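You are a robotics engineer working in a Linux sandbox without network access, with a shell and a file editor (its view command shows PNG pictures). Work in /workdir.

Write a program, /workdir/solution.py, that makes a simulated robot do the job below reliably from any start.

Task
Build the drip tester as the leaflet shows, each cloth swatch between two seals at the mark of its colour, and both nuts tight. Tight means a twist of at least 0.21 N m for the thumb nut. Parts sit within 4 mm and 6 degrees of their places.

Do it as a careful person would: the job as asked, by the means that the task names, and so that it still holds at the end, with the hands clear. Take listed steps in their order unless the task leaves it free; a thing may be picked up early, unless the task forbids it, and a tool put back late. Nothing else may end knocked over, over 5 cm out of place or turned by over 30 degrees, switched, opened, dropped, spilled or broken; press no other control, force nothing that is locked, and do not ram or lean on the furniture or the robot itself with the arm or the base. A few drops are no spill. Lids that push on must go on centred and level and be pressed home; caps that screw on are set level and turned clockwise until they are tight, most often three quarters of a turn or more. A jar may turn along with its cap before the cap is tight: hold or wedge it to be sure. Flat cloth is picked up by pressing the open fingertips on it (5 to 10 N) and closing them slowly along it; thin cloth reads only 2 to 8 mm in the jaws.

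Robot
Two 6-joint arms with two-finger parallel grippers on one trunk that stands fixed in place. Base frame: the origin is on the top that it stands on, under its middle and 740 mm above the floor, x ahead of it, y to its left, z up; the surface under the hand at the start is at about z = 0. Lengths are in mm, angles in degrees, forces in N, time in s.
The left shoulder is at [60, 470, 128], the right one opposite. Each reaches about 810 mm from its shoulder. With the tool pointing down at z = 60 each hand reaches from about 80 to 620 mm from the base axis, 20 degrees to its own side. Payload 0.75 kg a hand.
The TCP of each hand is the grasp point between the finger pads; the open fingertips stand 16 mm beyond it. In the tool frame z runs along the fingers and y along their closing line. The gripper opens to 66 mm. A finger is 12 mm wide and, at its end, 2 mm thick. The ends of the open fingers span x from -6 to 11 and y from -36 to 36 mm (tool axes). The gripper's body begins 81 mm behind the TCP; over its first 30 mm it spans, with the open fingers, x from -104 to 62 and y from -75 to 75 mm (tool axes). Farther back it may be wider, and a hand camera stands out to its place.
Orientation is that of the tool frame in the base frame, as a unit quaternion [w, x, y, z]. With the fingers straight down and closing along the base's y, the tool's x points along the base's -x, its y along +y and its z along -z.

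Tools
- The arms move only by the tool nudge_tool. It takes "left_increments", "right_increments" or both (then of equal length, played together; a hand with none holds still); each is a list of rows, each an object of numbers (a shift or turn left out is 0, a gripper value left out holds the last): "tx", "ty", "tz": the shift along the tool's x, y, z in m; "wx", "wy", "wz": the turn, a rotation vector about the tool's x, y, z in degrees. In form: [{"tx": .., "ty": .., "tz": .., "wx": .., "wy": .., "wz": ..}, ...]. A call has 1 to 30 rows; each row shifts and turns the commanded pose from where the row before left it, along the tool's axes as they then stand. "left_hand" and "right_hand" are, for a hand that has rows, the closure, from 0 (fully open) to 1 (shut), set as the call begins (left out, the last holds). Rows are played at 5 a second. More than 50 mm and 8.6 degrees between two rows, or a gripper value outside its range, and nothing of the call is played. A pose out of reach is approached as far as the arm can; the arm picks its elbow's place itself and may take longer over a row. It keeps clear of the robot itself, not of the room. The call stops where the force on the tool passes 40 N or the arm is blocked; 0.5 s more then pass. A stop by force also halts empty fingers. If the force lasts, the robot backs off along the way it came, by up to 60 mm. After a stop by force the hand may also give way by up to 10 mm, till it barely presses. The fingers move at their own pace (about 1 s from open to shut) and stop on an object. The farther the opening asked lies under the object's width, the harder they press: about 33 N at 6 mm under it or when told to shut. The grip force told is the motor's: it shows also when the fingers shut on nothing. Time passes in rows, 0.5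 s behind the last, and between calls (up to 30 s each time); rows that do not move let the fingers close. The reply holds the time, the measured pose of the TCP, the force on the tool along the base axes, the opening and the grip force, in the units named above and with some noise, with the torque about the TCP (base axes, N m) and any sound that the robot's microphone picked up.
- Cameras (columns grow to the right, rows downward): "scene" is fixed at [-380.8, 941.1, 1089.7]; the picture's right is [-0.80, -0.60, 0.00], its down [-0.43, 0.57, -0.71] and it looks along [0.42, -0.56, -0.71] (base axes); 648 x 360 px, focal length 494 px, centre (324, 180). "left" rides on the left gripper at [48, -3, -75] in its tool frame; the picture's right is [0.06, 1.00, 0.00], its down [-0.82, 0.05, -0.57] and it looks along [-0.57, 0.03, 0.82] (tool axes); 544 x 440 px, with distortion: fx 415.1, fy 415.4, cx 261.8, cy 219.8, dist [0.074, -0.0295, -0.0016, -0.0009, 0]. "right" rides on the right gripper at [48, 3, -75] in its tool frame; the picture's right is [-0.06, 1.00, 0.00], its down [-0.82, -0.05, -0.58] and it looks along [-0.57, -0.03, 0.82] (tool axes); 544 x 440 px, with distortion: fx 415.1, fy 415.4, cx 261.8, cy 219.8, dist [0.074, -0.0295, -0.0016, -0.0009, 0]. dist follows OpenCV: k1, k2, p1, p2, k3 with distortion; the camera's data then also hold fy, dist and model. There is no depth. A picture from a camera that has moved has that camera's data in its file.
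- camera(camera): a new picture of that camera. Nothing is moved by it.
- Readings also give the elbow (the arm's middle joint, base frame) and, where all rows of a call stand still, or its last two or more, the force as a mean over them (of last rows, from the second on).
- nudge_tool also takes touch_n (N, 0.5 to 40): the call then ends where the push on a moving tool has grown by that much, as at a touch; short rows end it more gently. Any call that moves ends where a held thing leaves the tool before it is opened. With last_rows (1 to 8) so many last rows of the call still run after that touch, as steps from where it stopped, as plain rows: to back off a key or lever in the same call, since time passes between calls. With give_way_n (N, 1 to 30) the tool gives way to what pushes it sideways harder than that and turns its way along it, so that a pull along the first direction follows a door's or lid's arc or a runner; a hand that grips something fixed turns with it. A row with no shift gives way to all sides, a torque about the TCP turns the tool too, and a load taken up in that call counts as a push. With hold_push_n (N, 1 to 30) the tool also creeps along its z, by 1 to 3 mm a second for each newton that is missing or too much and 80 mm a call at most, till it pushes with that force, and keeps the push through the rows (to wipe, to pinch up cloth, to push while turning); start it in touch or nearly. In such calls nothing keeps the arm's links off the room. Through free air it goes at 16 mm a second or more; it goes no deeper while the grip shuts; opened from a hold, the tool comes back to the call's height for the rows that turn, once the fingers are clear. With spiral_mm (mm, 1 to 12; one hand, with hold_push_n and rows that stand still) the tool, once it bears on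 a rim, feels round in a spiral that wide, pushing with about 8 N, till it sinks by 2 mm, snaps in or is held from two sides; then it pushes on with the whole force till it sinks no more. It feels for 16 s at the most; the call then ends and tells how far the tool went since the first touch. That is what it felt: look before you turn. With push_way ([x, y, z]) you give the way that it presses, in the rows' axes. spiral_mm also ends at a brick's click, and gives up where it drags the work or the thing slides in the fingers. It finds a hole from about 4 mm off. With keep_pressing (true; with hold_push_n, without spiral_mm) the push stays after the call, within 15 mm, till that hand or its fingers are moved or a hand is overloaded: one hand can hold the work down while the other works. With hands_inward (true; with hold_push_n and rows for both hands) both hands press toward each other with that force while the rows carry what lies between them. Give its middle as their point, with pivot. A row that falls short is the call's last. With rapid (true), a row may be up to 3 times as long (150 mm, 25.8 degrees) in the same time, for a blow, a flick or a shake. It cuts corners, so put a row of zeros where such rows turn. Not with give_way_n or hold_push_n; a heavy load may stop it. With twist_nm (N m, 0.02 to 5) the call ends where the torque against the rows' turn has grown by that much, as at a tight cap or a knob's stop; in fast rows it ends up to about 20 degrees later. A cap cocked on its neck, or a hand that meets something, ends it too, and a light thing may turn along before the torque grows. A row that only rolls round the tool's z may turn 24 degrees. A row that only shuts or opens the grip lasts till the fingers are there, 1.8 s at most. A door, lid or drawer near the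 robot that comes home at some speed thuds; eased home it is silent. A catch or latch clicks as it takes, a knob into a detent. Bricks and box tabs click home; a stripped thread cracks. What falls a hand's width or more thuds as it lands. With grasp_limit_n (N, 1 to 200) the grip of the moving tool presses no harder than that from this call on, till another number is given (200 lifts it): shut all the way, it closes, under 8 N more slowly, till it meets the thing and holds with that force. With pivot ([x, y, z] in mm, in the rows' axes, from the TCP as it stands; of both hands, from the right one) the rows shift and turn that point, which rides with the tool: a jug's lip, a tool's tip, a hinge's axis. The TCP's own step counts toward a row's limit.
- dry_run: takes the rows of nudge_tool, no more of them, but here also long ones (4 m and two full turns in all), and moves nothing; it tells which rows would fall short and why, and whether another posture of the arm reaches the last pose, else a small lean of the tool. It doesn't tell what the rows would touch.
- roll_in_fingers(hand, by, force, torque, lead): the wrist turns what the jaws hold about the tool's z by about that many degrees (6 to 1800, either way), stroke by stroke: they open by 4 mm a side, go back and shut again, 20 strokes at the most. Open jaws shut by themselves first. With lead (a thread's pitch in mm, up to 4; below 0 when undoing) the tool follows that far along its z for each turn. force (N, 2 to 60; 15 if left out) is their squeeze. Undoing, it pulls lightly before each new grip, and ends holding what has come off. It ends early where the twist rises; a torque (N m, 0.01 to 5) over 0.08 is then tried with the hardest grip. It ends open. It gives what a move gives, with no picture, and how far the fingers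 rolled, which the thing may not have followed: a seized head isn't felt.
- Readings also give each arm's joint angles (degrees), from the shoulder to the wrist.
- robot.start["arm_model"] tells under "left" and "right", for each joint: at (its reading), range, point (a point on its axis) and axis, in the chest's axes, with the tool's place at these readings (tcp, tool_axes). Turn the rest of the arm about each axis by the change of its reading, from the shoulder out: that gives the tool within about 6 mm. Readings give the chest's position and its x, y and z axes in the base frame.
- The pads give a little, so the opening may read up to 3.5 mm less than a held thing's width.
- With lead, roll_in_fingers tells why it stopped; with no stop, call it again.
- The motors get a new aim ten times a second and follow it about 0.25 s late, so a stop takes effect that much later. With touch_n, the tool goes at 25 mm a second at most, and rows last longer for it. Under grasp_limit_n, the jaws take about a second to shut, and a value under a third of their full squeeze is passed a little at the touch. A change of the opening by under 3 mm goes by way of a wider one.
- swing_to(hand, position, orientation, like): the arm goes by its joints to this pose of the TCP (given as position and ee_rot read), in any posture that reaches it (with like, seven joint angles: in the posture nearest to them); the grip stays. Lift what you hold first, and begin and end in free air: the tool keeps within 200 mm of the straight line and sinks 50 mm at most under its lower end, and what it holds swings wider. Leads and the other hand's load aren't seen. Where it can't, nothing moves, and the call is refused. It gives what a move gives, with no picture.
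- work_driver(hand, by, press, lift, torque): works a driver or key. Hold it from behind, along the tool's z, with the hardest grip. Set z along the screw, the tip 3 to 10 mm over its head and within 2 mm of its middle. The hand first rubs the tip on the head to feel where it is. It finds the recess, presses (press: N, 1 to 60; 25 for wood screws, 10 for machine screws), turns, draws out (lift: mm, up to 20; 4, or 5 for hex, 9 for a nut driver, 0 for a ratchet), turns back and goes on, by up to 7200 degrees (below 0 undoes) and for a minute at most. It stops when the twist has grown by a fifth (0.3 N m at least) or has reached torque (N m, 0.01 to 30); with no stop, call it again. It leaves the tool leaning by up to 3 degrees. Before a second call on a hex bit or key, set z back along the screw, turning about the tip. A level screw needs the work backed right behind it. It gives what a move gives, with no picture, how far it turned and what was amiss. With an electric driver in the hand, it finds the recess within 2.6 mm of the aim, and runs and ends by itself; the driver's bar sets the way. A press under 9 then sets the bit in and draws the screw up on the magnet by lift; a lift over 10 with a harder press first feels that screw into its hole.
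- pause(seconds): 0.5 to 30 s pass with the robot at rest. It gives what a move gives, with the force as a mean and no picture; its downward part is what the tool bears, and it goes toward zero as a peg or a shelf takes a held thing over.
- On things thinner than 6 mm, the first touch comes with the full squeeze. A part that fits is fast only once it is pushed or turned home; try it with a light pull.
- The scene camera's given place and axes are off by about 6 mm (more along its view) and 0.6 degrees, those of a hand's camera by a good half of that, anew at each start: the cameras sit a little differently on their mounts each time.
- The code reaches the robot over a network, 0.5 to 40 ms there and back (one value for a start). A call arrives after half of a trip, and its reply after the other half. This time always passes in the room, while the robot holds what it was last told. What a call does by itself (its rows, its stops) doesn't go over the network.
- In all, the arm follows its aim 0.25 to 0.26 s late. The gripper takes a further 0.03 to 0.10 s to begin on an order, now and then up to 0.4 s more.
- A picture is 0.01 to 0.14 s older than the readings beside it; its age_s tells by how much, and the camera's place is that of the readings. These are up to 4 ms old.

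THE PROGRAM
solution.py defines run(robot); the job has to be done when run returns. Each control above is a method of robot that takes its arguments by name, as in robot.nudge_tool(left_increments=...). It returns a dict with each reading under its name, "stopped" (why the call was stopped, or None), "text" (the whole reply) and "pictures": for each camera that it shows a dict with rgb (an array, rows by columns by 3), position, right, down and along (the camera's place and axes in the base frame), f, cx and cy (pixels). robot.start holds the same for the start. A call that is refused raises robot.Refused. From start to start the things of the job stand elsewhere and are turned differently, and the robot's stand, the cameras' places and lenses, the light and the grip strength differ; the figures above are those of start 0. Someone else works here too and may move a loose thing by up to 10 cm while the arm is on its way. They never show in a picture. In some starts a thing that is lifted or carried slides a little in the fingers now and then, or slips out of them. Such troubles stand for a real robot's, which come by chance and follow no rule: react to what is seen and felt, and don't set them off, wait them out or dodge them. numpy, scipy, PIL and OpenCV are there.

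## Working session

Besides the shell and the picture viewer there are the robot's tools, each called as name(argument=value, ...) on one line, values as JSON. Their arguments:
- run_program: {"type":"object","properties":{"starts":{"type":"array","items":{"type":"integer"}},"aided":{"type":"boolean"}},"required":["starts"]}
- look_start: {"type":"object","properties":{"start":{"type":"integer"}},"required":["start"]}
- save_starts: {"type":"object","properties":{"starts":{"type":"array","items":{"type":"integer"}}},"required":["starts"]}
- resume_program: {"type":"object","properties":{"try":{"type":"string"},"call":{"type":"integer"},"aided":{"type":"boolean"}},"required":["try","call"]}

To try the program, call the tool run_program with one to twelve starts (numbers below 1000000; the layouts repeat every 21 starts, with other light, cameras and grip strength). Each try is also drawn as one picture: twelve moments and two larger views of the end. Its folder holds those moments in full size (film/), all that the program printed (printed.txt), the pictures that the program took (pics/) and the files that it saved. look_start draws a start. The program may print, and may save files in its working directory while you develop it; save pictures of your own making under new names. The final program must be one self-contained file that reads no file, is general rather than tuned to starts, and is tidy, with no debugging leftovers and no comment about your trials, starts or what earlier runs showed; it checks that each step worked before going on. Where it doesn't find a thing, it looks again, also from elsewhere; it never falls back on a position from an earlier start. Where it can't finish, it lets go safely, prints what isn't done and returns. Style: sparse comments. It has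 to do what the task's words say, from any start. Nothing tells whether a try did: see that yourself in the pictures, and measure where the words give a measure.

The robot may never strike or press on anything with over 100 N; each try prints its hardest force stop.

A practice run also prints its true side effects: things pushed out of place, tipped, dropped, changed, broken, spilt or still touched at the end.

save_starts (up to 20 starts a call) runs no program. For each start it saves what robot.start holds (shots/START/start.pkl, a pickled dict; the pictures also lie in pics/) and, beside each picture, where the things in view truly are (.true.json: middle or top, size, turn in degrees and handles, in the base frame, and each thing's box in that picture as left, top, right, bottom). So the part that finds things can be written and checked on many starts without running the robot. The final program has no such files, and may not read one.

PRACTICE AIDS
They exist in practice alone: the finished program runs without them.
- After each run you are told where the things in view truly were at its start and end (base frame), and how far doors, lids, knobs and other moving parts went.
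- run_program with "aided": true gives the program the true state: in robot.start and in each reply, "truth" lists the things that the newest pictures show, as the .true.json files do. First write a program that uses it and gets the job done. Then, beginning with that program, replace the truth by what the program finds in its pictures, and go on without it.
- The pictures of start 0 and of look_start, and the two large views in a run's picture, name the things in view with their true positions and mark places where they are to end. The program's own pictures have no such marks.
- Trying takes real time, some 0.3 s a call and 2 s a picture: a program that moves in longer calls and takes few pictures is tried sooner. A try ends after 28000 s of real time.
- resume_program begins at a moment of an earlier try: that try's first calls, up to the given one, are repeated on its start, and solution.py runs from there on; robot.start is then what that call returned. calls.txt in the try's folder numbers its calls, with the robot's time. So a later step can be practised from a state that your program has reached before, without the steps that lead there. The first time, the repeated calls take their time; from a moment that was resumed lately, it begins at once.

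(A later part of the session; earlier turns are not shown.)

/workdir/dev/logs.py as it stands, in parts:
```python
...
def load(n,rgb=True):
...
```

```bash
cd /workdir; cat src/b_shapes.py; cat dev/pm.py
```

```text
# ------------------------------------------------------------------ shapes

TABLE, WHITE, BLACK, GREY, TEAL, ORANGE, BLUE, YELLOW, BRASS, GLASS, WOOD, STEEL, MIRROR, BORE, VAGUE = range(15)


class Shape:
    """Surfaces to cast rays at, with samples of their edges."""

    def __init__(self):
        self.cones, self.discs, self.prisms = np.zeros((0, 8)), np.zeros((0, 7)), []
        self.points, self.tangents = np.zeros((0, 3)), np.zeros((0, 3))
        self.centre, self.radius = np.zeros(3), 0.0

    def add_edge(self, points, tangents):
        self.points = np.vstack([self.points, points])
        self.tangents = np.vstack([self.tangents, np.broadcast_to(tangents, points.shape)])
        self.centre = (self.points.min(0) + self.points.max(0)) / 2
        self.radius = norm(self.points - self.centre, axis=1).max() + 4

    def line(self, a, b, spacing=4.0):
        a, b = np.asarray(a, float), np.asarray(b, float)
        count = max(1, round(norm(b - a) / spacing))
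        self.add_edge(a + np.outer((np.arange(count) + 0.5) / count, b - a), (b - a) / norm(b - a))

    def circle(self, x, y, radius, z, arc=0.0):
        t = np.linspace(0, 2 * np.pi, 16 + 4 * int(radius / 3), endpoint=False) + 0.01
        t = t[np.abs(np.cos(t)) >= arc]
        self.add_edge(np.c_[x + radius * np.cos(t), y + radius * np.sin(t), z + 0 * t],
                      np.c_[-np.sin(t), np.cos(t), 0 * t])

    def lathe(self, profile, x=0.0, y=0.0, arc=0.0):
        """Rows of the profile: radius, height, material of the face up to the next row.

        With `arc`, only the sectors where |cos| of the azimuth exceeds it are there.
        """
        for (r0, z0, material), (r1, z1, _) in zip(profile, profile[1:]):
            if z0 == z1:
                self.discs = np.vstack([self.discs, [x, y, min(r0, r1), max(r0, r1), z0, arc, material]])
            else:
                self.cones = np.vstack([self.cones, [x, y, r0, z0, (r1 - r0) / (z1 - z0), z1, arc, material]])
        for radius, z in dict.fromkeys(row[:2] for row in profile if row[0] > 0):
            self.circle(x, y, radius, z, arc)
        return self

    def prism(self, lower, upper, material, holes=(), spacing=4.0):
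        """The convex body between two loops; holes (x, y, radius) go through along z."""
        for loop in (lower, upper):
            for a, b in zip(loop, np.roll(loop, 1, 0)):
                self.line(a, b, spacing)
        for a, b in zip(lower, upper):
            if norm(b - a) > 20:
                self.line(a, b, spacing)
        planes = np.unique(ConvexHull(np.vstack([lower, upper])).equations.round(6), axis=0)
        self.prisms.append((planes, holes, material))
        for x, y, radius in holes:
            self.lathe([(radius, upper[0][2], material), (radius, lower[0][2], material)], x, y)
        return self

    def slab(self, size, z0, z1, material, corner=0.0, holes=(), x=0.0, y=0.0):
        t = np.arange(3) * 45 if corner else np.zeros(1)
        loop = np.array([(rot_z(90 * k) @ [corner * np.cos(a * DEG), corner * np.sin(a * DEG), 0])
                         + [x + sx * (size[0] / 2 - corner), y + sy * (size[1] / 2 - corner), 0]
                         for k, (sx, sy) in enumerate([(1, 1), (-1, 1), (-1, -1), (1, -1)]) for a in t])
        return self.prism(loop + z0 * UP, loop + z1 * UP, material, holes)

    def edges(self, eye):
        """The fixed edge samples and those of the round faces' outlines as seen from `eye`."""
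        points, tangents = [self.points], [self.tangents]
        for x, y, r0, z0, slope, z1, arc, _ in self.cones:
            cosine = (r0 + slope * (eye[2] - z0)) / (np.hypot(eye[0] - x, eye[1] - y) + 1e-9)
            if abs(cosine) < 1 and not arc and abs(z1 - z0) > 3:
                count = int(abs(z1 - z0) / 4) + 1
                rise = (np.arange(count) + 0.5) / count * (z1 - z0)
                for sign in (-1, 1):
                    t = np.arctan2(eye[1] - y, eye[0] - x) + sign * np.arccos(cosine)
                    way = np.array([slope * np.cos(t), slope * np.sin(t), 1])
                    points.append([x + r0 * np.cos(t), y + r0 * np.sin(t), z0] + np.outer(rise, way))
                    tangents.append(np.tile(way / norm(way), (count, 1)))
        return np.vstack(points), np.vstack(tangents)

    def cast(self, eye, rays):
        """Range and material of what each ray meets first."""
        dx, dy, dz = (rays[:, k:k + 1] for k in range(3))
        ranges, materials = [], []
        with np.errstate(all="ignore"):
            if len(self.cones):
                x, y, r0, z0, slope, z1, arc, material = self.cones.T
                ox, oy, level = eye[0] - x, eye[1] - y, r0 + slope * (eye[2] - z0)
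                a = dx**2 + dy**2 - (slope * dz)**2
                b = ox * dx + oy * dy - level * slope * dz
                root = np.sqrt(b**2 - a * (ox**2 + oy**2 - level**2))
                for t in ((-b - root) / a, (-b + root) / a):
                    z = eye[2] + t * dz
                    hit = (t > 0) & ((z - z0) * (z - z1) <= 0) & (np.abs(ox + t * dx) >= arc * r0)
                    ranges.append(np.where(hit, t, np.inf))
                    materials.append(material)
            if len(self.discs):
                x, y, r0, r1, z, arc, material = self.discs.T
                t = (z - eye[2]) / dz
                px = eye[0] - x + t * dx
                r = np.hypot(px, eye[1] - y + t * dy)
                ranges.append(np.where((t > 0) & (r >= r0) & (r <= r1) & (np.abs(px) >= arc * r), t, np.inf))
                materials.append(material)
            for planes, holes, material in self.prisms:
                rate = rays @ planes[:, :3].T + 1e-12
                t = -(planes[:, :3] @ eye + planes[:, 3]) / rate
                enter = np.where(rate < 0, t, -np.inf).max(1)
                hit = (enter > 0) & (enter < np.where(rate > 0, t, np.inf).min(1))
                for x, y, radius in holes:
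                    hit &= np.hypot(eye[0] - x + enter * rays[:, 0], eye[1] - y + enter * rays[:, 1]) > radius
                ranges.append(np.where(hit, enter, np.inf)[:, None])
                materials.append([material])
        ranges = np.hstack(ranges)
        first = ranges.argmin(1)
        return ranges[np.arange(len(rays)), first], np.concatenate(materials).astype(int)[first]


def pipe(outer, inner, z0, z1, material):
    return [(r, z, material) for r, z in [(inner, z0), (outer, z0), (outer, z1), (inner, z1), (inner, z0)]]


def solid(material, *profile):
    return [(r, z, material) for r, z in profile]


# parametrised models for measuring
P0=dict(rod=100,st=40,bt=12,rr=4,rody=0,rtop=127,ringo=24,ringi=21,ringh=3,labx=120,laby0=-54,laby1=-34,mkx=40,mkw=22,mky0=-50,mky1=-38,
 wt=10,wh=12,wbo=10,wbi=5.5,wwi=23.5,wwo=27.5,wwh=22,warc=.68,cw=4,tt=12,th=12,trh=5,tso=20,tsi=16,
 yt=7,yh=7.5,yso=20,ysi=16,cupi=17,cupf=3,sli=5,seali=13,hoopi=18,hoopz=4,tubei=12,
 nr=16,nz=5,nh=16,nb=10,ni=4.5,fsr=6,fsz=12,fnr=12,fnz=20,frz=48,fri=23,kl=140,kw=40,kh=26,khx=50,khr=8,
 ft0=11,ft1=1,fa=19,fay=18,fb=-14,fby=4,fc=19,fcy=3,fy0=0,fy1=0,fz1=16,ftk=1.6)
def models(P):
    g=type('G',(),P); S={}
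    b=Shape().slab((260,116),0,g.bt,GREY,2).slab((2*g.labx,g.laby1-g.laby0),g.bt,g.bt+.1,WHITE,y=(g.laby0+g.laby1)/2)
    for s,m in ((-1,BLUE),(1,ORANGE)):
        b.slab((2*g.mkw,g.mky1-g.mky0),g.bt,g.bt+.2,m,2,x=s*g.mkx,y=(g.mky0+g.mky1)/2)
        b.lathe([(g.rr,g.bt,MIRROR),(g.rr,g.rtop-13,STEEL),(g.rr,g.rtop-1,STEEL),(g.rr-1,g.rtop,STEEL),(0,g.rtop,STEEL)],s*g.rod,g.rody)
        b.lathe(pipe(g.ringo,g.ringi,g.bt,g.bt+g.ringh,GREY),s*g.st,g.rody)
    S['base']=b
    w=Shape().slab((248,56),0,g.wt,WHITE,g.cw,[(s*x,0,r) for s in (-1,1) for x,r in ((g.st,g.wh),(g.rod,g.wbi))])
    t=Shape().slab((248,56),0,g.tt,TEAL,g.cw,[(s*x,0,r) for s in (-1,1) for x,r in ((g.st,g.th),(g.rod,g.trh))])
    y=Shape().slab((122,42),17-g.yt,17,GREY,g.cw,[(s*g.st,0,g.yh) for s in (-1,1)])
    for s in (-1,1):
        w.lathe(pipe(g.wbo,g.wbi,g.wt,34,WHITE),s*g.rod).lathe(pipe(g.wwo,g.wwi,g.wt,g.wt+g.wwh,WHITE),s*g.st,arc=g.warc)
        t.lathe(pipe(g.tso,g.tsi,g.tt,28,TEAL),s*g.st)
        y.lathe(pipe(g.yso,g.ysi,0,17-g.yt,GREY),s*g.st)
    S.update(white=w,teal=t,yoke=y)
    S['cup']=Shape().lathe(solid(WHITE,(0,0),(20,0),(20,36),(g.cupi,36),(g.cupi,g.cupf),(0,g.cupf)))
    S['sleeve']=Shape().lathe([(g.sli,0,STEEL),(10,0,MIRROR),(10,50,STEEL),(g.sli,50,BORE),(g.sli,0,BORE)])
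    S['seal']=Shape().lathe(pipe(22,g.seali,0,8,BLACK))
    for n,m in (('blue',BLUE),('orange',ORANGE)): S[n]=Shape().lathe(solid(m,(0,0),(22,0),(22,8),(g.hoopi,8),(g.hoopi,g.hoopz),(0,g.hoopz)))
    S['tube']=Shape().lathe(pipe(15,g.tubei,0,120,GLASS))
    S['nut']=Shape().lathe(solid(BRASS,(g.ni,0),(g.nb,0),(g.nb,g.nz),(g.nr,g.nz),(g.nr,g.nh))+[(g.ni,g.nh,BORE),(g.ni,0,BORE)])
    S['funnel']=Shape().lathe(solid(YELLOW,(3,0),(g.fsr,0),(g.fsr,g.fsz),(g.fnr,g.fsz),(g.fnr,g.fnz),(26,g.frz),(26,56),(g.fri,56),(g.fri,g.frz),(4,g.fnz-4),(3,0)))
    S['block']=Shape().slab((g.kl,g.kw),0,g.kh,WOOD,4,[(s*g.khx,0,g.khr) for s in (-1,1)])
    for s in (-1,1):
        f=Shape(); V=np.array([[g.fa,g.fay,-25],[g.ft0,g.fy0+g.ftk,16],[g.ft0,g.fy0,16],[g.ft1,g.fy1,g.fz1],[g.fb,g.fby,-25],[g.fc,g.fcy,-25],[0,30,-25]])*[1,s,1]
        for i in (0,2,3): f.line(V[i],V[i+1],1.5 if i!=2 else .7)
        H=np.vstack([V[1:4],V[1]+1.6*(V[0]-V[1]),V[3]+1.6*(V[4]-V[3]),[-20,s*70,-50],[15,s*70,-50]]); f.prisms.append((ConvexHull(H).equations,(),BLACK)); f.radius+=70; S['finger%d'%s]=f
    return S
```

```bash
cd /workdir; cat dev/boot.py; cat dev/t5.py; cat dev/ex.py; cat dev/rec.py; cat dev/logs.py; cat dev/show.py; cat dev/crop.py; cat mont.py
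```

```text
import sys; sys.path.insert(0,'/workdir/dev')
for f in ('src/a_geom.py','src/b_shapes.py','dev/pm.py'): exec(open('/workdir/'+f).read())
from logs import *
import pickle
np.set_printoptions(precision=2,suppress=True,linewidth=170)
def rpose(r,h):
    q=r[h+'_ee_rot']; return frame(r[h+'_position'],Rotation.from_quat([q[1],q[2],q[3],q[0]]).as_matrix())
def cpose(p): return frame(p['position'],np.array([p['right'],p['down'],p['along']]).T)
MOUNT={h:frame([48,3*s,-74.5],rot_z(3.45*s)@rot_y(-35.1)@rot_z(90)) for h,s in SIDE.items()}
class V:
    def __init__(s,p):
        s.K=np.array([[p['f'],0,p['cx']],[0,p['fy'],p['cy']],[0,0,1]]); m=cv2.initUndistortRectifyMap(s.K,np.array(p['dist']),None,s.K,(544,440),cv2.CV_32FC1)
        s.rgb=cv2.remap(p['rgb'],*m,cv2.INTER_CUBIC,borderMode=cv2.BORDER_REPLICATE); s.im=cv2.GaussianBlur(s.rgb.astype(np.float32),(0,0),.7)
    def proj(s,C,P):
        c=(P-C[:3,3])@C[:3,:3]; return (c@s.K.T)[:,:2]/np.maximum(c[:,2:],1),c
    def rays(s,C,uv):
        d=np.c_[uv,np.ones(len(uv))]@inv(s.K).T@C[:3,:3].T; return d/norm(d,axis=1)[:,None]
def cast(scene,eye,rays):
    t=np.where(rays[:,2]<0,-eye[2]/np.minimum(rays[:,2],-1e-9),1e5); m=np.zeros(len(rays),int); o=m-1
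    for i,(sh,M) in enumerate(scene):
        e=(eye-M[:3,3])@M[:3,:3]; d=rays@M[:3,:3]; c=sh.centre-e
        k=np.flatnonzero(c@c-np.maximum(d@c,0)**2<sh.radius**2)
        if len(k):
            tt,mm=sh.cast(e,d[k]); b=tt<t[k]; k=k[b]; t[k]=tt[b]; m[k]=mm[b]; o[k]=i
    return t,m,o
def samples(v,C,scene,i,allvis=False,wide=2):
    sh,M=scene[i]; P,Tn=sh.edges(apply(inv(M),C[:3,3])); W=apply(M,P); uv,c=v.proj(C,W); t=v.proj(C,W+.1*Tn@M[:3,:3].T)[0]-uv
    n=np.c_[t[:,1],-t[:,0]]/(norm(t,axis=1)[:,None]+1e-12)
    k=np.flatnonzero((c[:,2]>20)&(uv[:,0]>12)&(uv[:,0]<532)&(uv[:,1]>12)&(uv[:,1]<428))
    if not len(k): return k,P[k],n[k],k,k
    R=[cast(scene,C[:3,3],v.rays(C,uv[k]+d*n[k])) for d in (-.15,.15,-wide,wide)]; rg=norm(c[k],axis=1)
    ok=(np.minimum(R[0][0],R[1][0])>rg-3)&(((R[0][2]==i)&(R[0][0]<rg+3))|((R[1][2]==i)&(R[1][0]<rg+3)))
    if not allvis: ok&=(R[0][1]!=R[1][1])&(R[0][1]==R[2][1])&(R[1][1]==R[3][1])
    return k[ok],P[k[ok]],n[k[ok]],R[0][1][ok],R[1][1][ok]
def search(v,uv,n,R):
    o=np.arange(-R-1,R+1.01,.5); Q=(uv[:,None]+o[None,:,None]*n[:,None]).astype(np.float32)
    c=cv2.remap(v.im,Q[...,0],Q[...,1],cv2.INTER_CUBIC,borderMode=cv2.BORDER_REPLICATE); g=norm(c[:,2:]-c[:,:-2],axis=2); o=o[1:-1]
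    pk=(g[:,1:-1]>=g[:,2:])&(g[:,1:-1]>g[:,:-2]); sc=np.where(pk,np.minimum(g[:,1:-1],60)*np.exp(-.5*(o[1:-1]/R)**2),0); j=sc.argmax(1)+1; a=np.arange(len(uv))
    l,m,r=g[a,j-1],g[a,j],g[a,j+1]
    return o[j]+.25*(l-r)/np.minimum(l-2*m+r,-1e-6),np.where(sc.max(1)>0,np.clip((m-4)/10,0,1),0)
def jac(v,C,W,n):
    uv,c=v.proj(C,W); f=np.diag(v.K)[:2]; a=n*f/c[:,2:]; J=np.c_[a,-(a*c[:,:2]).sum(1)/c[:,2]]@C[:3,:3].T
    return uv,np.c_[J,np.cross(W,J)]
def draw(v,C,scene,z=2,box=None,allvis=True):
    im=cv2.resize((255*(v.rgb[:,:,::-1]/255.)**.75).astype(np.uint8),None,fx=z,fy=z,interpolation=cv2.INTER_CUBIC)
    for i in range(len(scene)):
        k,P,n,a,b=samples(v,C,scene,i,allvis); uv=v.proj(C,apply(scene[i][1],P))[0]
        for u,nn in zip(uv,n):
            t=np.array([-nn[1],nn[0]]); p=[tuple(((u+s*t+.5)*z*16-8).astype(int).tolist()) for s in (-.8,.8)]; cv2.line(im,*p,(0,0,255),1,cv2.LINE_AA,4)
    if box is not None: im=im[max(0,box[1])*z:box[3]*z,max(0,box[0])*z:box[2]*z]
    return cv2.rotate(im,cv2.ROTATE_180)
NAME={'drip tester base':'base','white lower plate':'white','teal upper plate':'teal','tube yoke':'yoke','drip cup':'cup','spacer sleeve':'sleeve','rubber seal':'seal','blue swatch hoop':'blue','orange swatch hoop':'orange','water tube':'tube','funnel':'funnel'}
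def fingers(S,M,w): return [(S['finger%d'%s],M@frame([0,s*w/2,0])) for s in (-1,1)]
def gravity(h,q):
    M,ax,pt=chain(h,q); com=[(pt[1]+pt[2])/2,(pt[2]+pt[3])/2,apply(M,[-10,0,-110])]; m=[.9,.8,.9]; tau=np.zeros(6)
    for j,first in enumerate((0,0,1,2,2,2)):
        tau[j]=sum(ax[j]@np.cross(c-pt[j],[0,0,-9.81*mm])/1000 for c,mm in zip(com[first:],m[first:]))
    return tau
def jtw(h,q):
    M,ax,pt=chain(h,q); return np.vstack([np.cross(pt,ax).T,ax.T])*DEG
from boot import *
P,XF=pickle.load(open('/workdir/tmp/fing.pkl','rb')); S=models(P)
def mount(d,h):
    v=V(d['pictures'][h]); w=65.9
    W=np.vstack([S['finger%d'%s].points+[0,s*w/2,0] for s in (-1,1)]);Tn=np.vstack([S['finger%d'%s].tangents for s in (-1,1)])
    def nrm(C):
        uv=v.proj(C,W)[0]; t=v.proj(C,W+.1*Tn)[0]-uv; return uv,np.c_[t[:,1],-t[:,0]]/norm(t,axis=1)[:,None]
    best=(-1,0); g=np.clip(v.im.max(2),40,110); x=np.zeros(6); sig=np.array([2,2,4,.25,.25,.25])
    for dz in np.arange(-14,14.1,2):
        uv,n=nrm(stepped(MOUNT[h],[0,0,dz,0,0,0])); n=n*np.sign(W[:,1:2])
        sh=np.array(list(itertools.product(np.arange(-36,37,3),repeat=2))); f=lambda o:cv2.remap(g,*np.moveaxis((uv[None]+sh[:,None]+o*n).astype(np.float32),2,0),cv2.INTER_LINEAR,borderMode=cv2.BORDER_REPLICATE)
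        sc=np.abs((f(5)-f(-5)).mean(1)); k=sc.argmax()
        if sc[k]>best[0]: best=(sc[k],[-sh[k,0]*(103-dz)/415,-sh[k,1]*(103-dz)/415,dz])
    x[:3]=best[1]
    for R in (8,6,4,3,2,2):
        C=stepped(MOUNT[h],x); uv,n=nrm(C); uv,J=jac(v,C,W,n); r,wt=search(v,uv,n,R); wt=wt*(uv[:,0]>14)*(uv[:,0]<530)*(uv[:,1]<428)/(1+(r/(R/4))**2)/4; A=-J@twists(C)
        x+=np.linalg.solve(A.T@(A*wt[:,None])+np.diag(1/sig**2),A.T@(wt*r)-x/sig**2)
    return stepped(MOUNT[h],x)
runs={}
for run in ('5','6_7','6_18'):
    L=load(run); st=L[0][3]; objs={}
    for k,n,kw,r,dt in L:
        for t in r.get('truth',[]):
            if t['tilt']==0: objs[(NAME[t['name']],tuple(t['centre'][:2]))]=frame([*t['centre'][:2],0],rot_z(t['yaw']))
    objs=[(k[0],M) for k,M in objs.items()]
    X={h:mount(st,h) for h in SIDE}; pics=[]; last=st
    for k,n,kw,r,dt in L:
        if n=='nudge_tool': last=r
        if n=='camera' and kw['camera']!='scene':
            h=kw['camera']; p=r['pictures'][h]; Mr=cpose(p)@inv(MOUNT[h])
            if last[h+'_grip_width']<60 or (run=='5' and k==63): continue
            pics.append(dict(k=k,h=h,v=V(p),read=rpose(last,h),cread=cpose(p),q=np.delete(last[h+'_joint angles'],2),C=rpose(last,h)@X[h],X=X[h],F=last[h+'_force']))
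    runs[run]=dict(objs=objs,pics=pics)
def scene_of(R,p,C=None): return [(S[n],M) for n,M in R['objs']]+fingers(S,(p['C'] if C is None else C)@inv(p['X']),65.9)
for run,R in runs.items():
    for p in R['pics']:
        v=p['v']; sc=scene_of(R,p); UV=[];N=[]
        for i in range(len(R['objs'])):
            k,Pp,n,a,b=samples(v,p['C'],sc,i); UV.append(v.proj(p['C'],apply(sc[i][1],Pp))[0]); N.append(n)
        UV=np.vstack(UV);N=np.vstack(N); p['n']=len(UV)
        if len(UV)<15: continue
        im=cv2.GaussianBlur(v.im,(0,0),1.5); sh=np.array(list(itertools.product(np.arange(-60,61,2),repeat=2)))
        f=lambda o:cv2.remap(im,*np.moveaxis((UV[None]+sh[:,None]+o*N).astype(np.float32),2,0),cv2.INTER_LINEAR,borderMode=cv2.BORDER_REPLICATE)
        s=np.minimum(norm(f(2)-f(-2),axis=2),35).mean(1); d=sh[s.argmax()]
        p['C']=stepped(p['C'],[0,0,0,d[1]/415/DEG,-d[0]/415/DEG,0]); p['C0']=p['C']; x=np.zeros(6); sig=np.array([6,6,6,2,2,2])
        for Rr in (10,8,6,4,3):
            sc=scene_of(R,p); H=np.diag(1/sig**2); g=-x/sig**2; rs=[]
            for i in range(len(R['objs'])):
                k,Pp,n,a,b=samples(v,p['C'],sc,i)
                if not len(k): continue
                uv,J=jac(v,p['C'],apply(sc[i][1],Pp),n); r,w=search(v,uv,n,Rr); w=w/(1+(r/(Rr/3))**2)/4; A=-J@twists(p['C']); H=H+A.T@(A*w[:,None]); g=g+A.T@(w*r); rs+=list(r)
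            x+=np.linalg.solve(H,g); p['C']=stepped(p['C0'],x)
        print(run,p['k'],len(rs),d,np.median(np.abs(rs)).round(1),end=' | ')
pickle.dump(runs,open('/workdir/tmp/ba0.pkl','wb'))
sys.path.insert(0,'/workdir'); from mont import mont
R=runs['5']; mont([draw(p['v'],p['C'],scene_of(R,p)) for p in R['pics'] if p['k'] in (8,53,89,97)],2,'/workdir/tmp/m.png',.85)
from kin import *
from rec import Rec
np.set_printoptions(precision=2,suppress=True,linewidth=160)
class Ex:
    def __init__(s,robot):
        s.robot=Rec(robot); s.r=robot.start
        s.cmd={h:pose(s.r,h) for h in SIDE}
        s.X={h:inv(pose(s.r,h))@campose(s.r['pictures'][h]) for h in SIDE}
    def go(s,h,M,settle=1,**kw):
        q0=ik(h,s.cmd[h]); q1=ik(h,M)
        if q1 is None: print('unreachable',h,M[:3,3]); return False
        for n in range(1,90):
            P=[s.cmd[h]]+[fk(h,q0+(q1-q0)*i/n) for i in range(1,n+1)]
            if all(len(rows(a,b,48,8.3))==1 for a,b in zip(P,P[1:])): break
        rr=[rows(a,b,48,8.3)[0] for a,b in zip(P,P[1:])]+[{}]*settle
        for i in range(0,len(rr),30):
            s.r=s.robot.nudge_tool(**{h+'_increments':rr[i:i+30]},**kw)
        s.cmd[h]=M
        if s.r['stopped']: print(s.robot.n-1,'stopped',s.r['stopped'])
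        return True
    def view(s,h,t,dist,az,el,daz=0):
        t=np.array(t,float)
        if az is None: az=np.degrees(np.arctan2(*(t-SH[h])[1::-1]))
        C=T(Rz(az+daz)@Ry(el-90)@np.array([[0,1,0],[1,0,0],[0,0,-1.]])); C[:3,3]=t-C[:3,2]*dist
        return C@inv(s.X[h])
    def pic(s,h,note=''):
        s.robot.camera(camera=h)
        if note: print('pic',s.robot.n-1,note)
import pickle as _pk, time as _tm
class Rec:
    def __init__(s,robot):
        s.r=robot; s.start=robot.start; s.Refused=robot.Refused; s.f=open('log.pkl','wb'); s.n=0; s.w('start',{},robot.start,0)
    def w(s,name,kw,r,dt):
        r=dict(r)
        if r.get('pictures'): r['pictures']={k:{a:b for a,b in v.items() if a!='rgb'} for k,v in r['pictures'].items()}
        _pk.dump((s.n,name,kw,r,dt),s.f); s.f.flush(); s.n+=1
    def __getattr__(s,name):
        def f(**kw):
            t=_tm.time()
            try: r=getattr(s.r,name)(**kw)
            except s.Refused as e:
                s.w(name,kw,{'refused':str(e)},0); raise
            s.w(name,kw,r,_tm.time()-t); return r
        return f
import pickle,glob,cv2,os
def rundir(n):
    n=str(n).split("_"); return glob.glob(f"/workdir/runs/{int(n[0]):03d}_start"+(n[1] if len(n)>1 else "*"))[0]
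def load(n,rgb=True):
    d=rundir(n); out=[]
    with open(d+'/log.pkl','rb') as f:
        while True:
            try: out.append(pickle.load(f))
            except EOFError: break
    files=sorted(glob.glob(d+'/pics/*.png'),key=lambda f:int(os.path.basename(f).split('_')[0]))
    first=int(os.path.basename(files[0]).split('_')[0])
    st=[f for f in files if int(os.path.basename(f).split('_')[0])==first]; rest=files[len(st):]
    for k,name,kw,r,dt in out:
        for c,p in (r.get('pictures') or {}).items():
            f=[x for x in st if x.endswith(c+'.png')][0] if k==0 else (rest.pop(0) if rest else None)
            p['file']=f
            if rgb and f: p['rgb']=cv2.imread(f)[:,:,::-1].copy()
    return out
import sys,glob; sys.path.insert(0,'/workdir')
from mont import *
from logs import *
L=load(sys.argv[1],False); cols=int(sys.argv[2]); sc=float(sys.argv[3])
ims=[];lab=[]
for a in sys.argv[4:]:
    f=list(L[int(a)][3]['pictures'].values())[0]['file']
    im=cv2.imread(f)
    ims.append(im if 'scene' in f else cv2.rotate(im,cv2.ROTATE_180)); lab.append(a)
mont(ims,cols,'/workdir/tmp/m.png',sc,lab)
import sys; sys.path.insert(0,'/workdir')
from mont import *
from logs import *
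# crop.py run cols size k:u:v:half ...   (u,v in the rotated picture)
L=load(sys.argv[1],False); cols=int(sys.argv[2]); S=int(sys.argv[3]); ims=[];lab=[]
for a in sys.argv[4:]:
    k,u,v,h=map(int,a.split(':'))
    f=list(L[k][3]['pictures'].values())[0]['file']; im=cv2.imread(f)
    if 'scene' not in f: im=cv2.rotate(im,cv2.ROTATE_180)
    c=cv2.getRectSubPix(im,(2*h,2*h),(u-.5,v-.5)); c=(255*(c/255.)**0.75).astype(np.uint8)
    ims.append(cv2.resize(c,(S,S),interpolation=cv2.INTER_CUBIC)); lab.append(a)
mont(ims,cols,'/workdir/tmp/m.png',1,lab)
import sys,cv2,numpy as np
def mont(ims,cols,out,scale=1,labels=None):
    ims=[cv2.imread(i) if isinstance(i,str) else i for i in ims]
    h=max(i.shape[0] for i in ims); w=max(i.shape[1] for i in ims)
    ims=[cv2.copyMakeBorder(i,0,h-i.shape[0],0,w-i.shape[1],cv2.BORDER_CONSTANT) for i in ims]
    if scale!=1: ims=[cv2.resize(i,None,fx=scale,fy=scale,interpolation=cv2.INTER_CUBIC if scale>1 else cv2.INTER_AREA) for i in ims]
    if labels:
        for i,l in zip(ims,labels): cv2.putText(i,str(l),(3,14),0,0.5,(0,0,255),1,cv2.LINE_AA)
    while len(ims)%cols: ims.append(np.zeros_like(ims[0]))
    cv2.imwrite(out,np.vstack([np.hstack(ims[i:i+cols]) for i in range(0,len(ims),cols)]))
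if __name__=='__main__':
    import os
    f=sys.argv[3:]
    mont(f,int(sys.argv[1]),'/workdir/tmp/m.png',float(sys.argv[2]),[os.path.basename(x)[:-4] for x in f])
```

```bash
cd /workdir; cat dev/t6.py; cat dev/e3.py; ls shots/7 shots/7/pics; python -c "
import json;print(json.dumps(json.load(open('shots/7/pics/000_scene.true.json')))[:1500])"; python dev/show.py 5 3 1 8 12 16 53 69 89
```

```text
from boot import *
import scipy.linalg as sl
P,XF=pickle.load(open('/workdir/tmp/fing.pkl','rb')); P.update(rod=106,rody=1,mkx=44,mky0=-51,mky1=-36,wwh=21)
runs=pickle.load(open('/workdir/tmp/ba0.pkl','rb'))
runs['6_7']['pics']=[p for p in runs['6_7']['pics']]
def feats(p):
    t=gravity(p['h'],p['q']); return np.c_[np.eye(6),np.diag(t)[:,1:5]]
KS=np.r_[[2]*6,.3,.5,2,2]
for run,R in runs.items():
    R['kin']={}; R['pics']=[p for p in R['pics']]
    for p in R['pics']: p['q']=inverse(p['h'],p['read']); p['e']=np.zeros(6)
    for h in SIDE:
        ps=[p for p in R['pics'] if p['h']==h and p['n']>100]; x=np.zeros(10)
        A=np.array([inv(twists(p['read']))@jtw(h,p['q'])@feats(p) for p in ps])/np.array([2,2,2,.4,.4,.4])[:,None]; b=np.array([step_between(p['read'],p['C']@inv(p['X'])) for p in ps])/[2,2,2,.4,.4,.4]
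        for it in range(20):
            w=1/(1+(norm(A@x-b,axis=1)/2)**2) if it else np.ones(len(b)); Aw=(A*w[:,None,None]).reshape(-1,10); x=np.linalg.solve(Aw.T@A.reshape(-1,10)+np.diag(1/KS**2),Aw.T@b.ravel())
        R['kin'][h]=np.r_[x,np.zeros(6)]
    R['d']=np.zeros((len(R['objs']),3))
def tool(R,p): return stepped(forward(p['h'],p['q']+feats(p)@R['kin'][p['h']][:10]),p['e'])
def mnt(R,p): return stepped(p['X'],R['kin'][p['h']][10:])
def cam(R,p): return tool(R,p)@mnt(R,p)
def objs(R): return [(n,stepped(M,[d[0],d[1],0,0,0,d[2]])) for (n,M),d in zip(R['objs'],R['d'])]
def scene_of(R,p,S): return [(S[n],M) for n,M in objs(R)]+fingers(S,tool(R,p),65.9)
keys='rod st bt rr rody rtop ringo ringi ringh labx laby0 laby1 mkx mkw mky0 mky1 wt wh wbo wbi wwi wwo wwh tt th trh tso tsi yt yh yso cupi sli seali hoopi hoopz tubei fsr fsz fnr fnz frz fri'.split()
def step(Rr,es,allvis,dims=True):
    S=models(P); Sd={}
    nk=len(keys); N=nk; off={}
    for run,R in runs.items():
        off[run]=N; N+=32+R['d'].size+6*len(R['pics'])
    H=np.zeros((N,N)); g=np.zeros(N); sig=[np.full(nk,3. if dims else 1e-4)]; cur=[np.zeros(nk)]
    Sk=[models({**P,k:P[k]+1e-4}) for k in keys] if dims else []
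    dep={n:[i for i,s in enumerate(Sk) if len(s[n].points)==len(S[n].points) and np.abs(s[n].points-S[n].points).max()>0] for n in S}
    stat={}
    for run,R in runs.items():
        o=off[run]; sig+=[np.r_[KS,.3,.3,.5,.3,.3,.3]]*2+[np.tile([.4,.4,.4],len(R['d'])),np.tile(es,len(R['pics']))]; cur+=[R['kin']['left'],R['kin']['right'],R['d'].ravel()]+[p['e'] for p in R['pics']]
        for j,p in enumerate(R['pics']):
            C=cam(R,p); sc=scene_of(R,p,S); v=p['v']; rs=[]; h=p['h']
            B=np.c_[jtw(h,p['q'])@feats(p),twists(C),twists(tool(R,p))]; ik=o+16*(h=='right'); ie=o+32+R['d'].size+6*j
            for i,(n,M) in enumerate(objs(R)):
                if n=='tube' and run=='5' and 0: continue
                k,Pp,nn,a,b=samples(v,C,sc,i,allvis)
                if len(k)<5: continue
                uv,J=jac(v,C,apply(M,Pp),nn); r,w=search(v,uv,nn,Rr); w=w/(1+(r/(Rr/4))**2)**2/4*np.where(a==b,.3,1); rs+=list(r[a!=b]); stat.setdefault(n,[]).extend(r[a!=b])
                eye=apply(inv(M),C[:3,3]); cols=[];ids=[]
                for q in dep[n]:
                    E=Sk[q][n].edges(eye)[0]
                    if len(E)==len(S[n].edges(eye)[0]): cols.append((((E[k]-Pp)@M[:3,:3].T)*J[:,:3]).sum(1)*1e4); ids.append(q)
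                A=np.column_stack(cols+[-J@B,J@twists(M)[:,[0,1,5]]]); idx=np.r_[ids,ik:ik+16,ie:ie+6,o+32+3*i:o+35+3*i].astype(int)
                H[np.ix_(idx,idx)]+=A.T@(A*w[:,None]); g[idx]+=A.T@(w*r)
            p['res']=np.median(np.abs(rs)) if rs else 0; p['n']=len(rs)
    sig=np.concatenate(sig); H+=np.diag(1/sig**2); g-=np.concatenate(cur)/sig**2; dx=sl.solve(H,g,assume_a='pos')
    for k,e in zip(keys,dx): P[k]+=e
    for run,R in runs.items():
        o=off[run]; R['kin']['left']+=dx[o:o+16]; R['kin']['right']+=dx[o+16:o+32]; R['d']+=dx[o+32:o+32+R['d'].size].reshape(-1,3)
        for j,p in enumerate(R['pics']): p['e']=p['e']+dx[o+32+R['d'].size+6*j:][:6]
    print(Rr,np.percentile([p['res'] for R in runs.values() for p in R['pics']],[50,90]),flush=True); return stat
if __name__=='__main__':
    es=np.array([1.5,1.5,1.5,.4,.4,.4])
    for Rr,av,dm in ((12,0,0),(10,0,0),(8,0,1),(8,0,1),(6,0,1),(6,0,1),(5,1,1),(4,1,1),(3,1,1),(3,1,1),(2,1,1)): stat=step(Rr,es,av,dm)
    print({k:round(float(P[k]),1) for k in keys}); print({n:round(float(np.median(np.abs(r))),2) for n,r in stat.items()})
    for run,R in runs.items():
        for h in SIDE: print(run,h,R['kin'][h],np.std([p['e'] for p in R['pics'] if p['h']==h and p['n']>200],0))
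    pickle.dump((P,runs),open('/workdir/tmp/ba1.pkl','wb'))
    sys.path.insert(0,'/workdir'); from mont import mont
    R=runs['5']; S=models(P); mont([draw(p['v'],cam(R,p),scene_of(R,p,S)) for p in R['pics'] if p['k'] in (8,53,37,97)],2,'/workdir/tmp/m.png',.85)
import sys; sys.path.insert(0,'/workdir/dev')
from ex import *
def run(robot):
    e=Ex(robot); L,R='left','right'
    b=np.array([t['centre'] for t in robot.start['truth'] if 'base' in t['name']][0]); b[2]=20
    rng=np.random.default_rng(int(b[0]))
    e.go(L,tool((300,400,280)));e.go(R,tool((300,-400,280)))
    if b[1]>100:
        for x,y,yaw,t in ((470,210,-10,25),(440,110,-15,25)):
            if e.go(L,tool((x,y,230),yaw,t)): e.pic(L,'leaflet')
        e.go(L,tool((300,400,280)))
        if e.go(R,tool((410,-30,230),15,30)): e.pic(R,'leaflet')
        e.go(R,tool((300,-400,280)))
    else:
        e.go(L,tool((300,130,200),-90,35)); e.go(R,tool((300,-130,250),90,30))
        for yaw in (90,0,-60):
            if e.go(R,tool((300,-130,230),yaw,0)): e.pic(L,'gripper')
        e.go(L,tool((300,400,280)));e.go(R,tool((300,-400,280)))
    for h in SIDE:
        for c in (0.25,0.5,0.75,1,0):
            e.go(h,e.cmd[h],settle=4,**{h+'_hand':c}); e.pic(h,f'closure {c} {e.r[h+"_grip_width"]}')
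        n=0
        while n<18:
            M=e.view(h,b+np.r_[rng.uniform(-30,30,2),0],rng.uniform(240,360),None,rng.uniform(40,90),rng.uniform(-100,100) if n%3 else rng.uniform(-170,170))
            if M[2,3]<185 or (M@[-104,0,-81,1])[2]<190 or M[0,3]>400 or M[0,3]<170 or ik(h,M) is None: continue
            q0,q1=ik(h,e.cmd[h]),ik(h,M)
            if min(fk(h,q0+(q1-q0)*t)[2,3] for t in np.linspace(0,1,9))<165: continue
            e.go(h,M); e.pic(h); n+=1
        for d in (260,280,240,300):
            M=e.view(h,b,d,None,52)
            if ik(h,M) is not None and ik(h,M)[2]>20: break
        e.go(h,M); q=ik(h,M); print('hyst',h,e.robot.n,q)
        if h==(L if b[1]>0 else R):
          for i,d in enumerate([1]*6+[-1]*12+[1]*12):
            q=q+0.3*d; e.go(h,fk(h,q),settle=0); print(e.robot.n-1,d,joints(e.r,h)-q,e.r[h+'_force'],e.r[h+'_ft_torque'])
            if i%2: e.pic(h)
        e.go(h,tool((300,-400*SIDE[h],280)))
shots/7:
pics
start.pkl

shots/7/pics:
000_left.json
000_left.png
000_left.true.json
000_right.json
000_right.png
000_right.true.json
000_scene.json
000_scene.png
000_scene.true.json
{"time_s": 0.0, "things": [{"name": "drip tester base", "centre": [256.0, 151.0, 63.0], "size": [260.0, 116.0, 127.0], "yaw": -89.0, "tilt": 0, "foot_top_z": [0.0, 127.0], "box": [241, 132, 344, 225]}, {"name": "white lower plate", "centre": [380.0, 298.0, 17.0], "size": [248.0, 56.0, 34.0], "yaw": -85.0, "tilt": 0, "foot_top_z": [0.0, 34.0], "box": [243, 83, 325, 145]}, {"name": "teal upper plate", "centre": [368.0, 0.0, 14.0], "size": [248.0, 56.0, 28.0], "yaw": -90.0, "tilt": 0, "foot_top_z": [0.0, 28.0], "box": [321, 147, 407, 221]}, {"name": "tube yoke", "centre": [334.0, -204.0, 9.0], "size": [122.0, 42.0, 17.0], "yaw": -59.0, "tilt": 0, "foot_top_z": [0.0, 17.0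], "box": [392, 230, 443, 255]}, {"name": "drip cup", "centre": [175.0, 363.0, 18.0], "size": [40.0, 40.0, 36.0], "yaw": -46.0, "tilt": 0, "foot_top_z": [0.0, 36.0], "box": [203, 138, 221, 157]}, {"name": "spacer sleeve", "centre": [408.0, 614.0, 25.0], "size": [20.0, 20.0, 50.0], "yaw": 14.0, "tilt": 0, "foot_top_z": [0.0, 50.0], "box": [205, 34, 215, 47]}, {"name": "rubber seal", "centre": [264.0, 339.0, 4.0], "size": [44.0, 44.0, 8.0], "yaw": -111.0, "tilt": 0, "foot_top_z": [0.0, 8.0], "box": [235, 125, 252, 141]}, {"name": "rubber seal", "centre": [240.0, 522.0, 4.0], "size": [44.0, 44.0, 8.0], "yaw": -90.0, "tilt": 0, "foot_top_z": [0.0, 8.0], "box": [183, 92, 199, 107]}, {"name": "blue swatch hoop", "centre": [474.0, -148.0, 4.0], "size": [44.0, 44.0, 8.0], "yaw": 108.0, "tilt": 0, "foot_top_z": [0.0, 8.0]Traceback (most recent call last):
  File "/workdir/dev/show.py", line 7, in <module>
    f=list(L[int(a)][3]['pictures'].values())[0]['file']
      ~~~~~~~~~~~~~~~~~~~~~~~~~~~~~~~~~~~~~~~^^^
IndexError: list index out of range
```

View /workdir/start0/pics/000_scene.png

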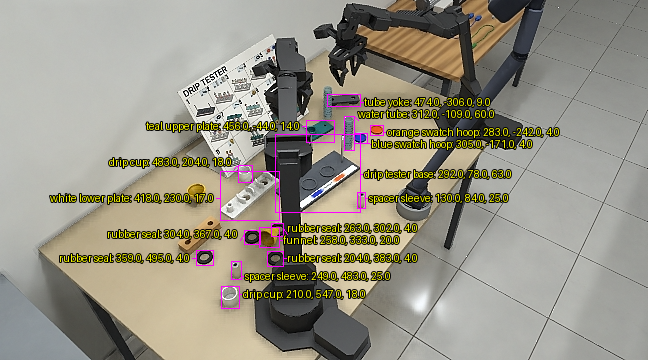

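```bash
cd /workdir; python - <<'E'
import sys; sys.path.insert(0,'dev')
from logs import *
for r in ('5','6_7','6_18'):
    L=load(r,False); print(r,[(k,kw['camera'][0]) for k,n,kw,rr,dt in L if n=='camera'])
E
python dev/show.py 5 3 1 8 37 53 69 89 97
```

```text
5 [(4, 'l'), (8, 'l'), (10, 'l'), (14, 'l'), (16, 'l'), (18, 'l'), (21, 'l'), (23, 'l'), (27, 'l'), (29, 'l'), (33, 'l'), (35, 'l'), (37, 'l'), (41, 'l'), (47, 'r'), (51, 'r'), (53, 'r'), (55, 'r'), (59, 'r'), (61, 'r'), (63, 'r'), (65, 'r'), (69, 'r'), (71, 'r'), (73, 'r'), (77, 'r'), (79, 'r'), (83, 'r'), (85, 'r'), (89, 'r'), (91, 'r'), (95, 'r'), (97, 'r'), (98, 's')]
6_7 [(4, 'l'), (6, 'l'), (9, 'r'), (12, 'l'), (14, 'l'), (16, 'l'), (18, 'l'), (20, 'l'), (22, 'l'), (24, 'l'), (26, 'l'), (28, 'l'), (30, 'l'), (32, 'l'), (34, 'l'), (36, 'l'), (38, 'l'), (40, 'l'), (42, 'l'), (44, 'l'), (46, 'l'), (48, 'l'), (50, 'l'), (52, 'l'), (54, 'l'), (56, 'l'), (60, 'l'), (63, 'l'), (66, 'l'), (69, 'l'), (72, 'l'), (75, 'l'), (78, 'l'), (81, 'l'), (84, 'l'), (87, 'l'), (90, 'l'), (93, 'l'), (96, 'l'), (99, 'l'), (102, 'l'), (105, 'r'), (107, 'r'), (109, 'r'), (111, 'r'), (113, 'r'), (115, 'r'), (117, 'r'), (119, 'r'), (121, 'r'), (123, 'r'), (125, 'r'), (127, 'r'), (129, 'r'), (131, 'r'), (133, 'r'), (135, 'r'), (137, 'r'), (139, 'r'), (141, 'r'), (143, 'r'), (145, 'r'), (147, 'r'), (149, 'r')]
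6_18 [(6, 'l'), (8, 'l'), (10, 'l'), (14, 'l'), (16, 'l'), (18, 'l'), (20, 'l'), (22, 'l'), (24, 'l'), (26, 'l'), (28, 'l'), (30, 'l'), (32, 'l'), (34, 'l'), (36, 'l'), (38, 'l'), (40, 'l'), (42, 'l'), (44, 'l'), (46, 'l'), (48, 'l'), (50, 'l'), (52, 'l'), (54, 'l'), (56, 'l'), (58, 'l'), (62, 'r'), (64, 'r'), (66, 'r'), (68, 'r'), (70, 'r'), (72, 'r'), (74, 'r'), (76, 'r'), (78, 'r'), (80, 'r'), (82, 'r'), (85, 'r'), (88, 'r'), (90, 'r'), (92, 'r'), (94, 'r'), (96, 'r'), (98, 'r'), (100, 'r'), (102, 'r'), (104, 'r'), (106, 'r'), (108, 'r'), (112, 'r'), (115, 'r'), (118, 'r'), (121, 'r'), (124, 'r'), (127, 'r'), (130, 'r'), (133, 'r'), (136, 'r'), (139, 'r'), (142, 'r'), (145, 'r'), (148, 'r'), (151, 'r'), (154, 'r')]
```

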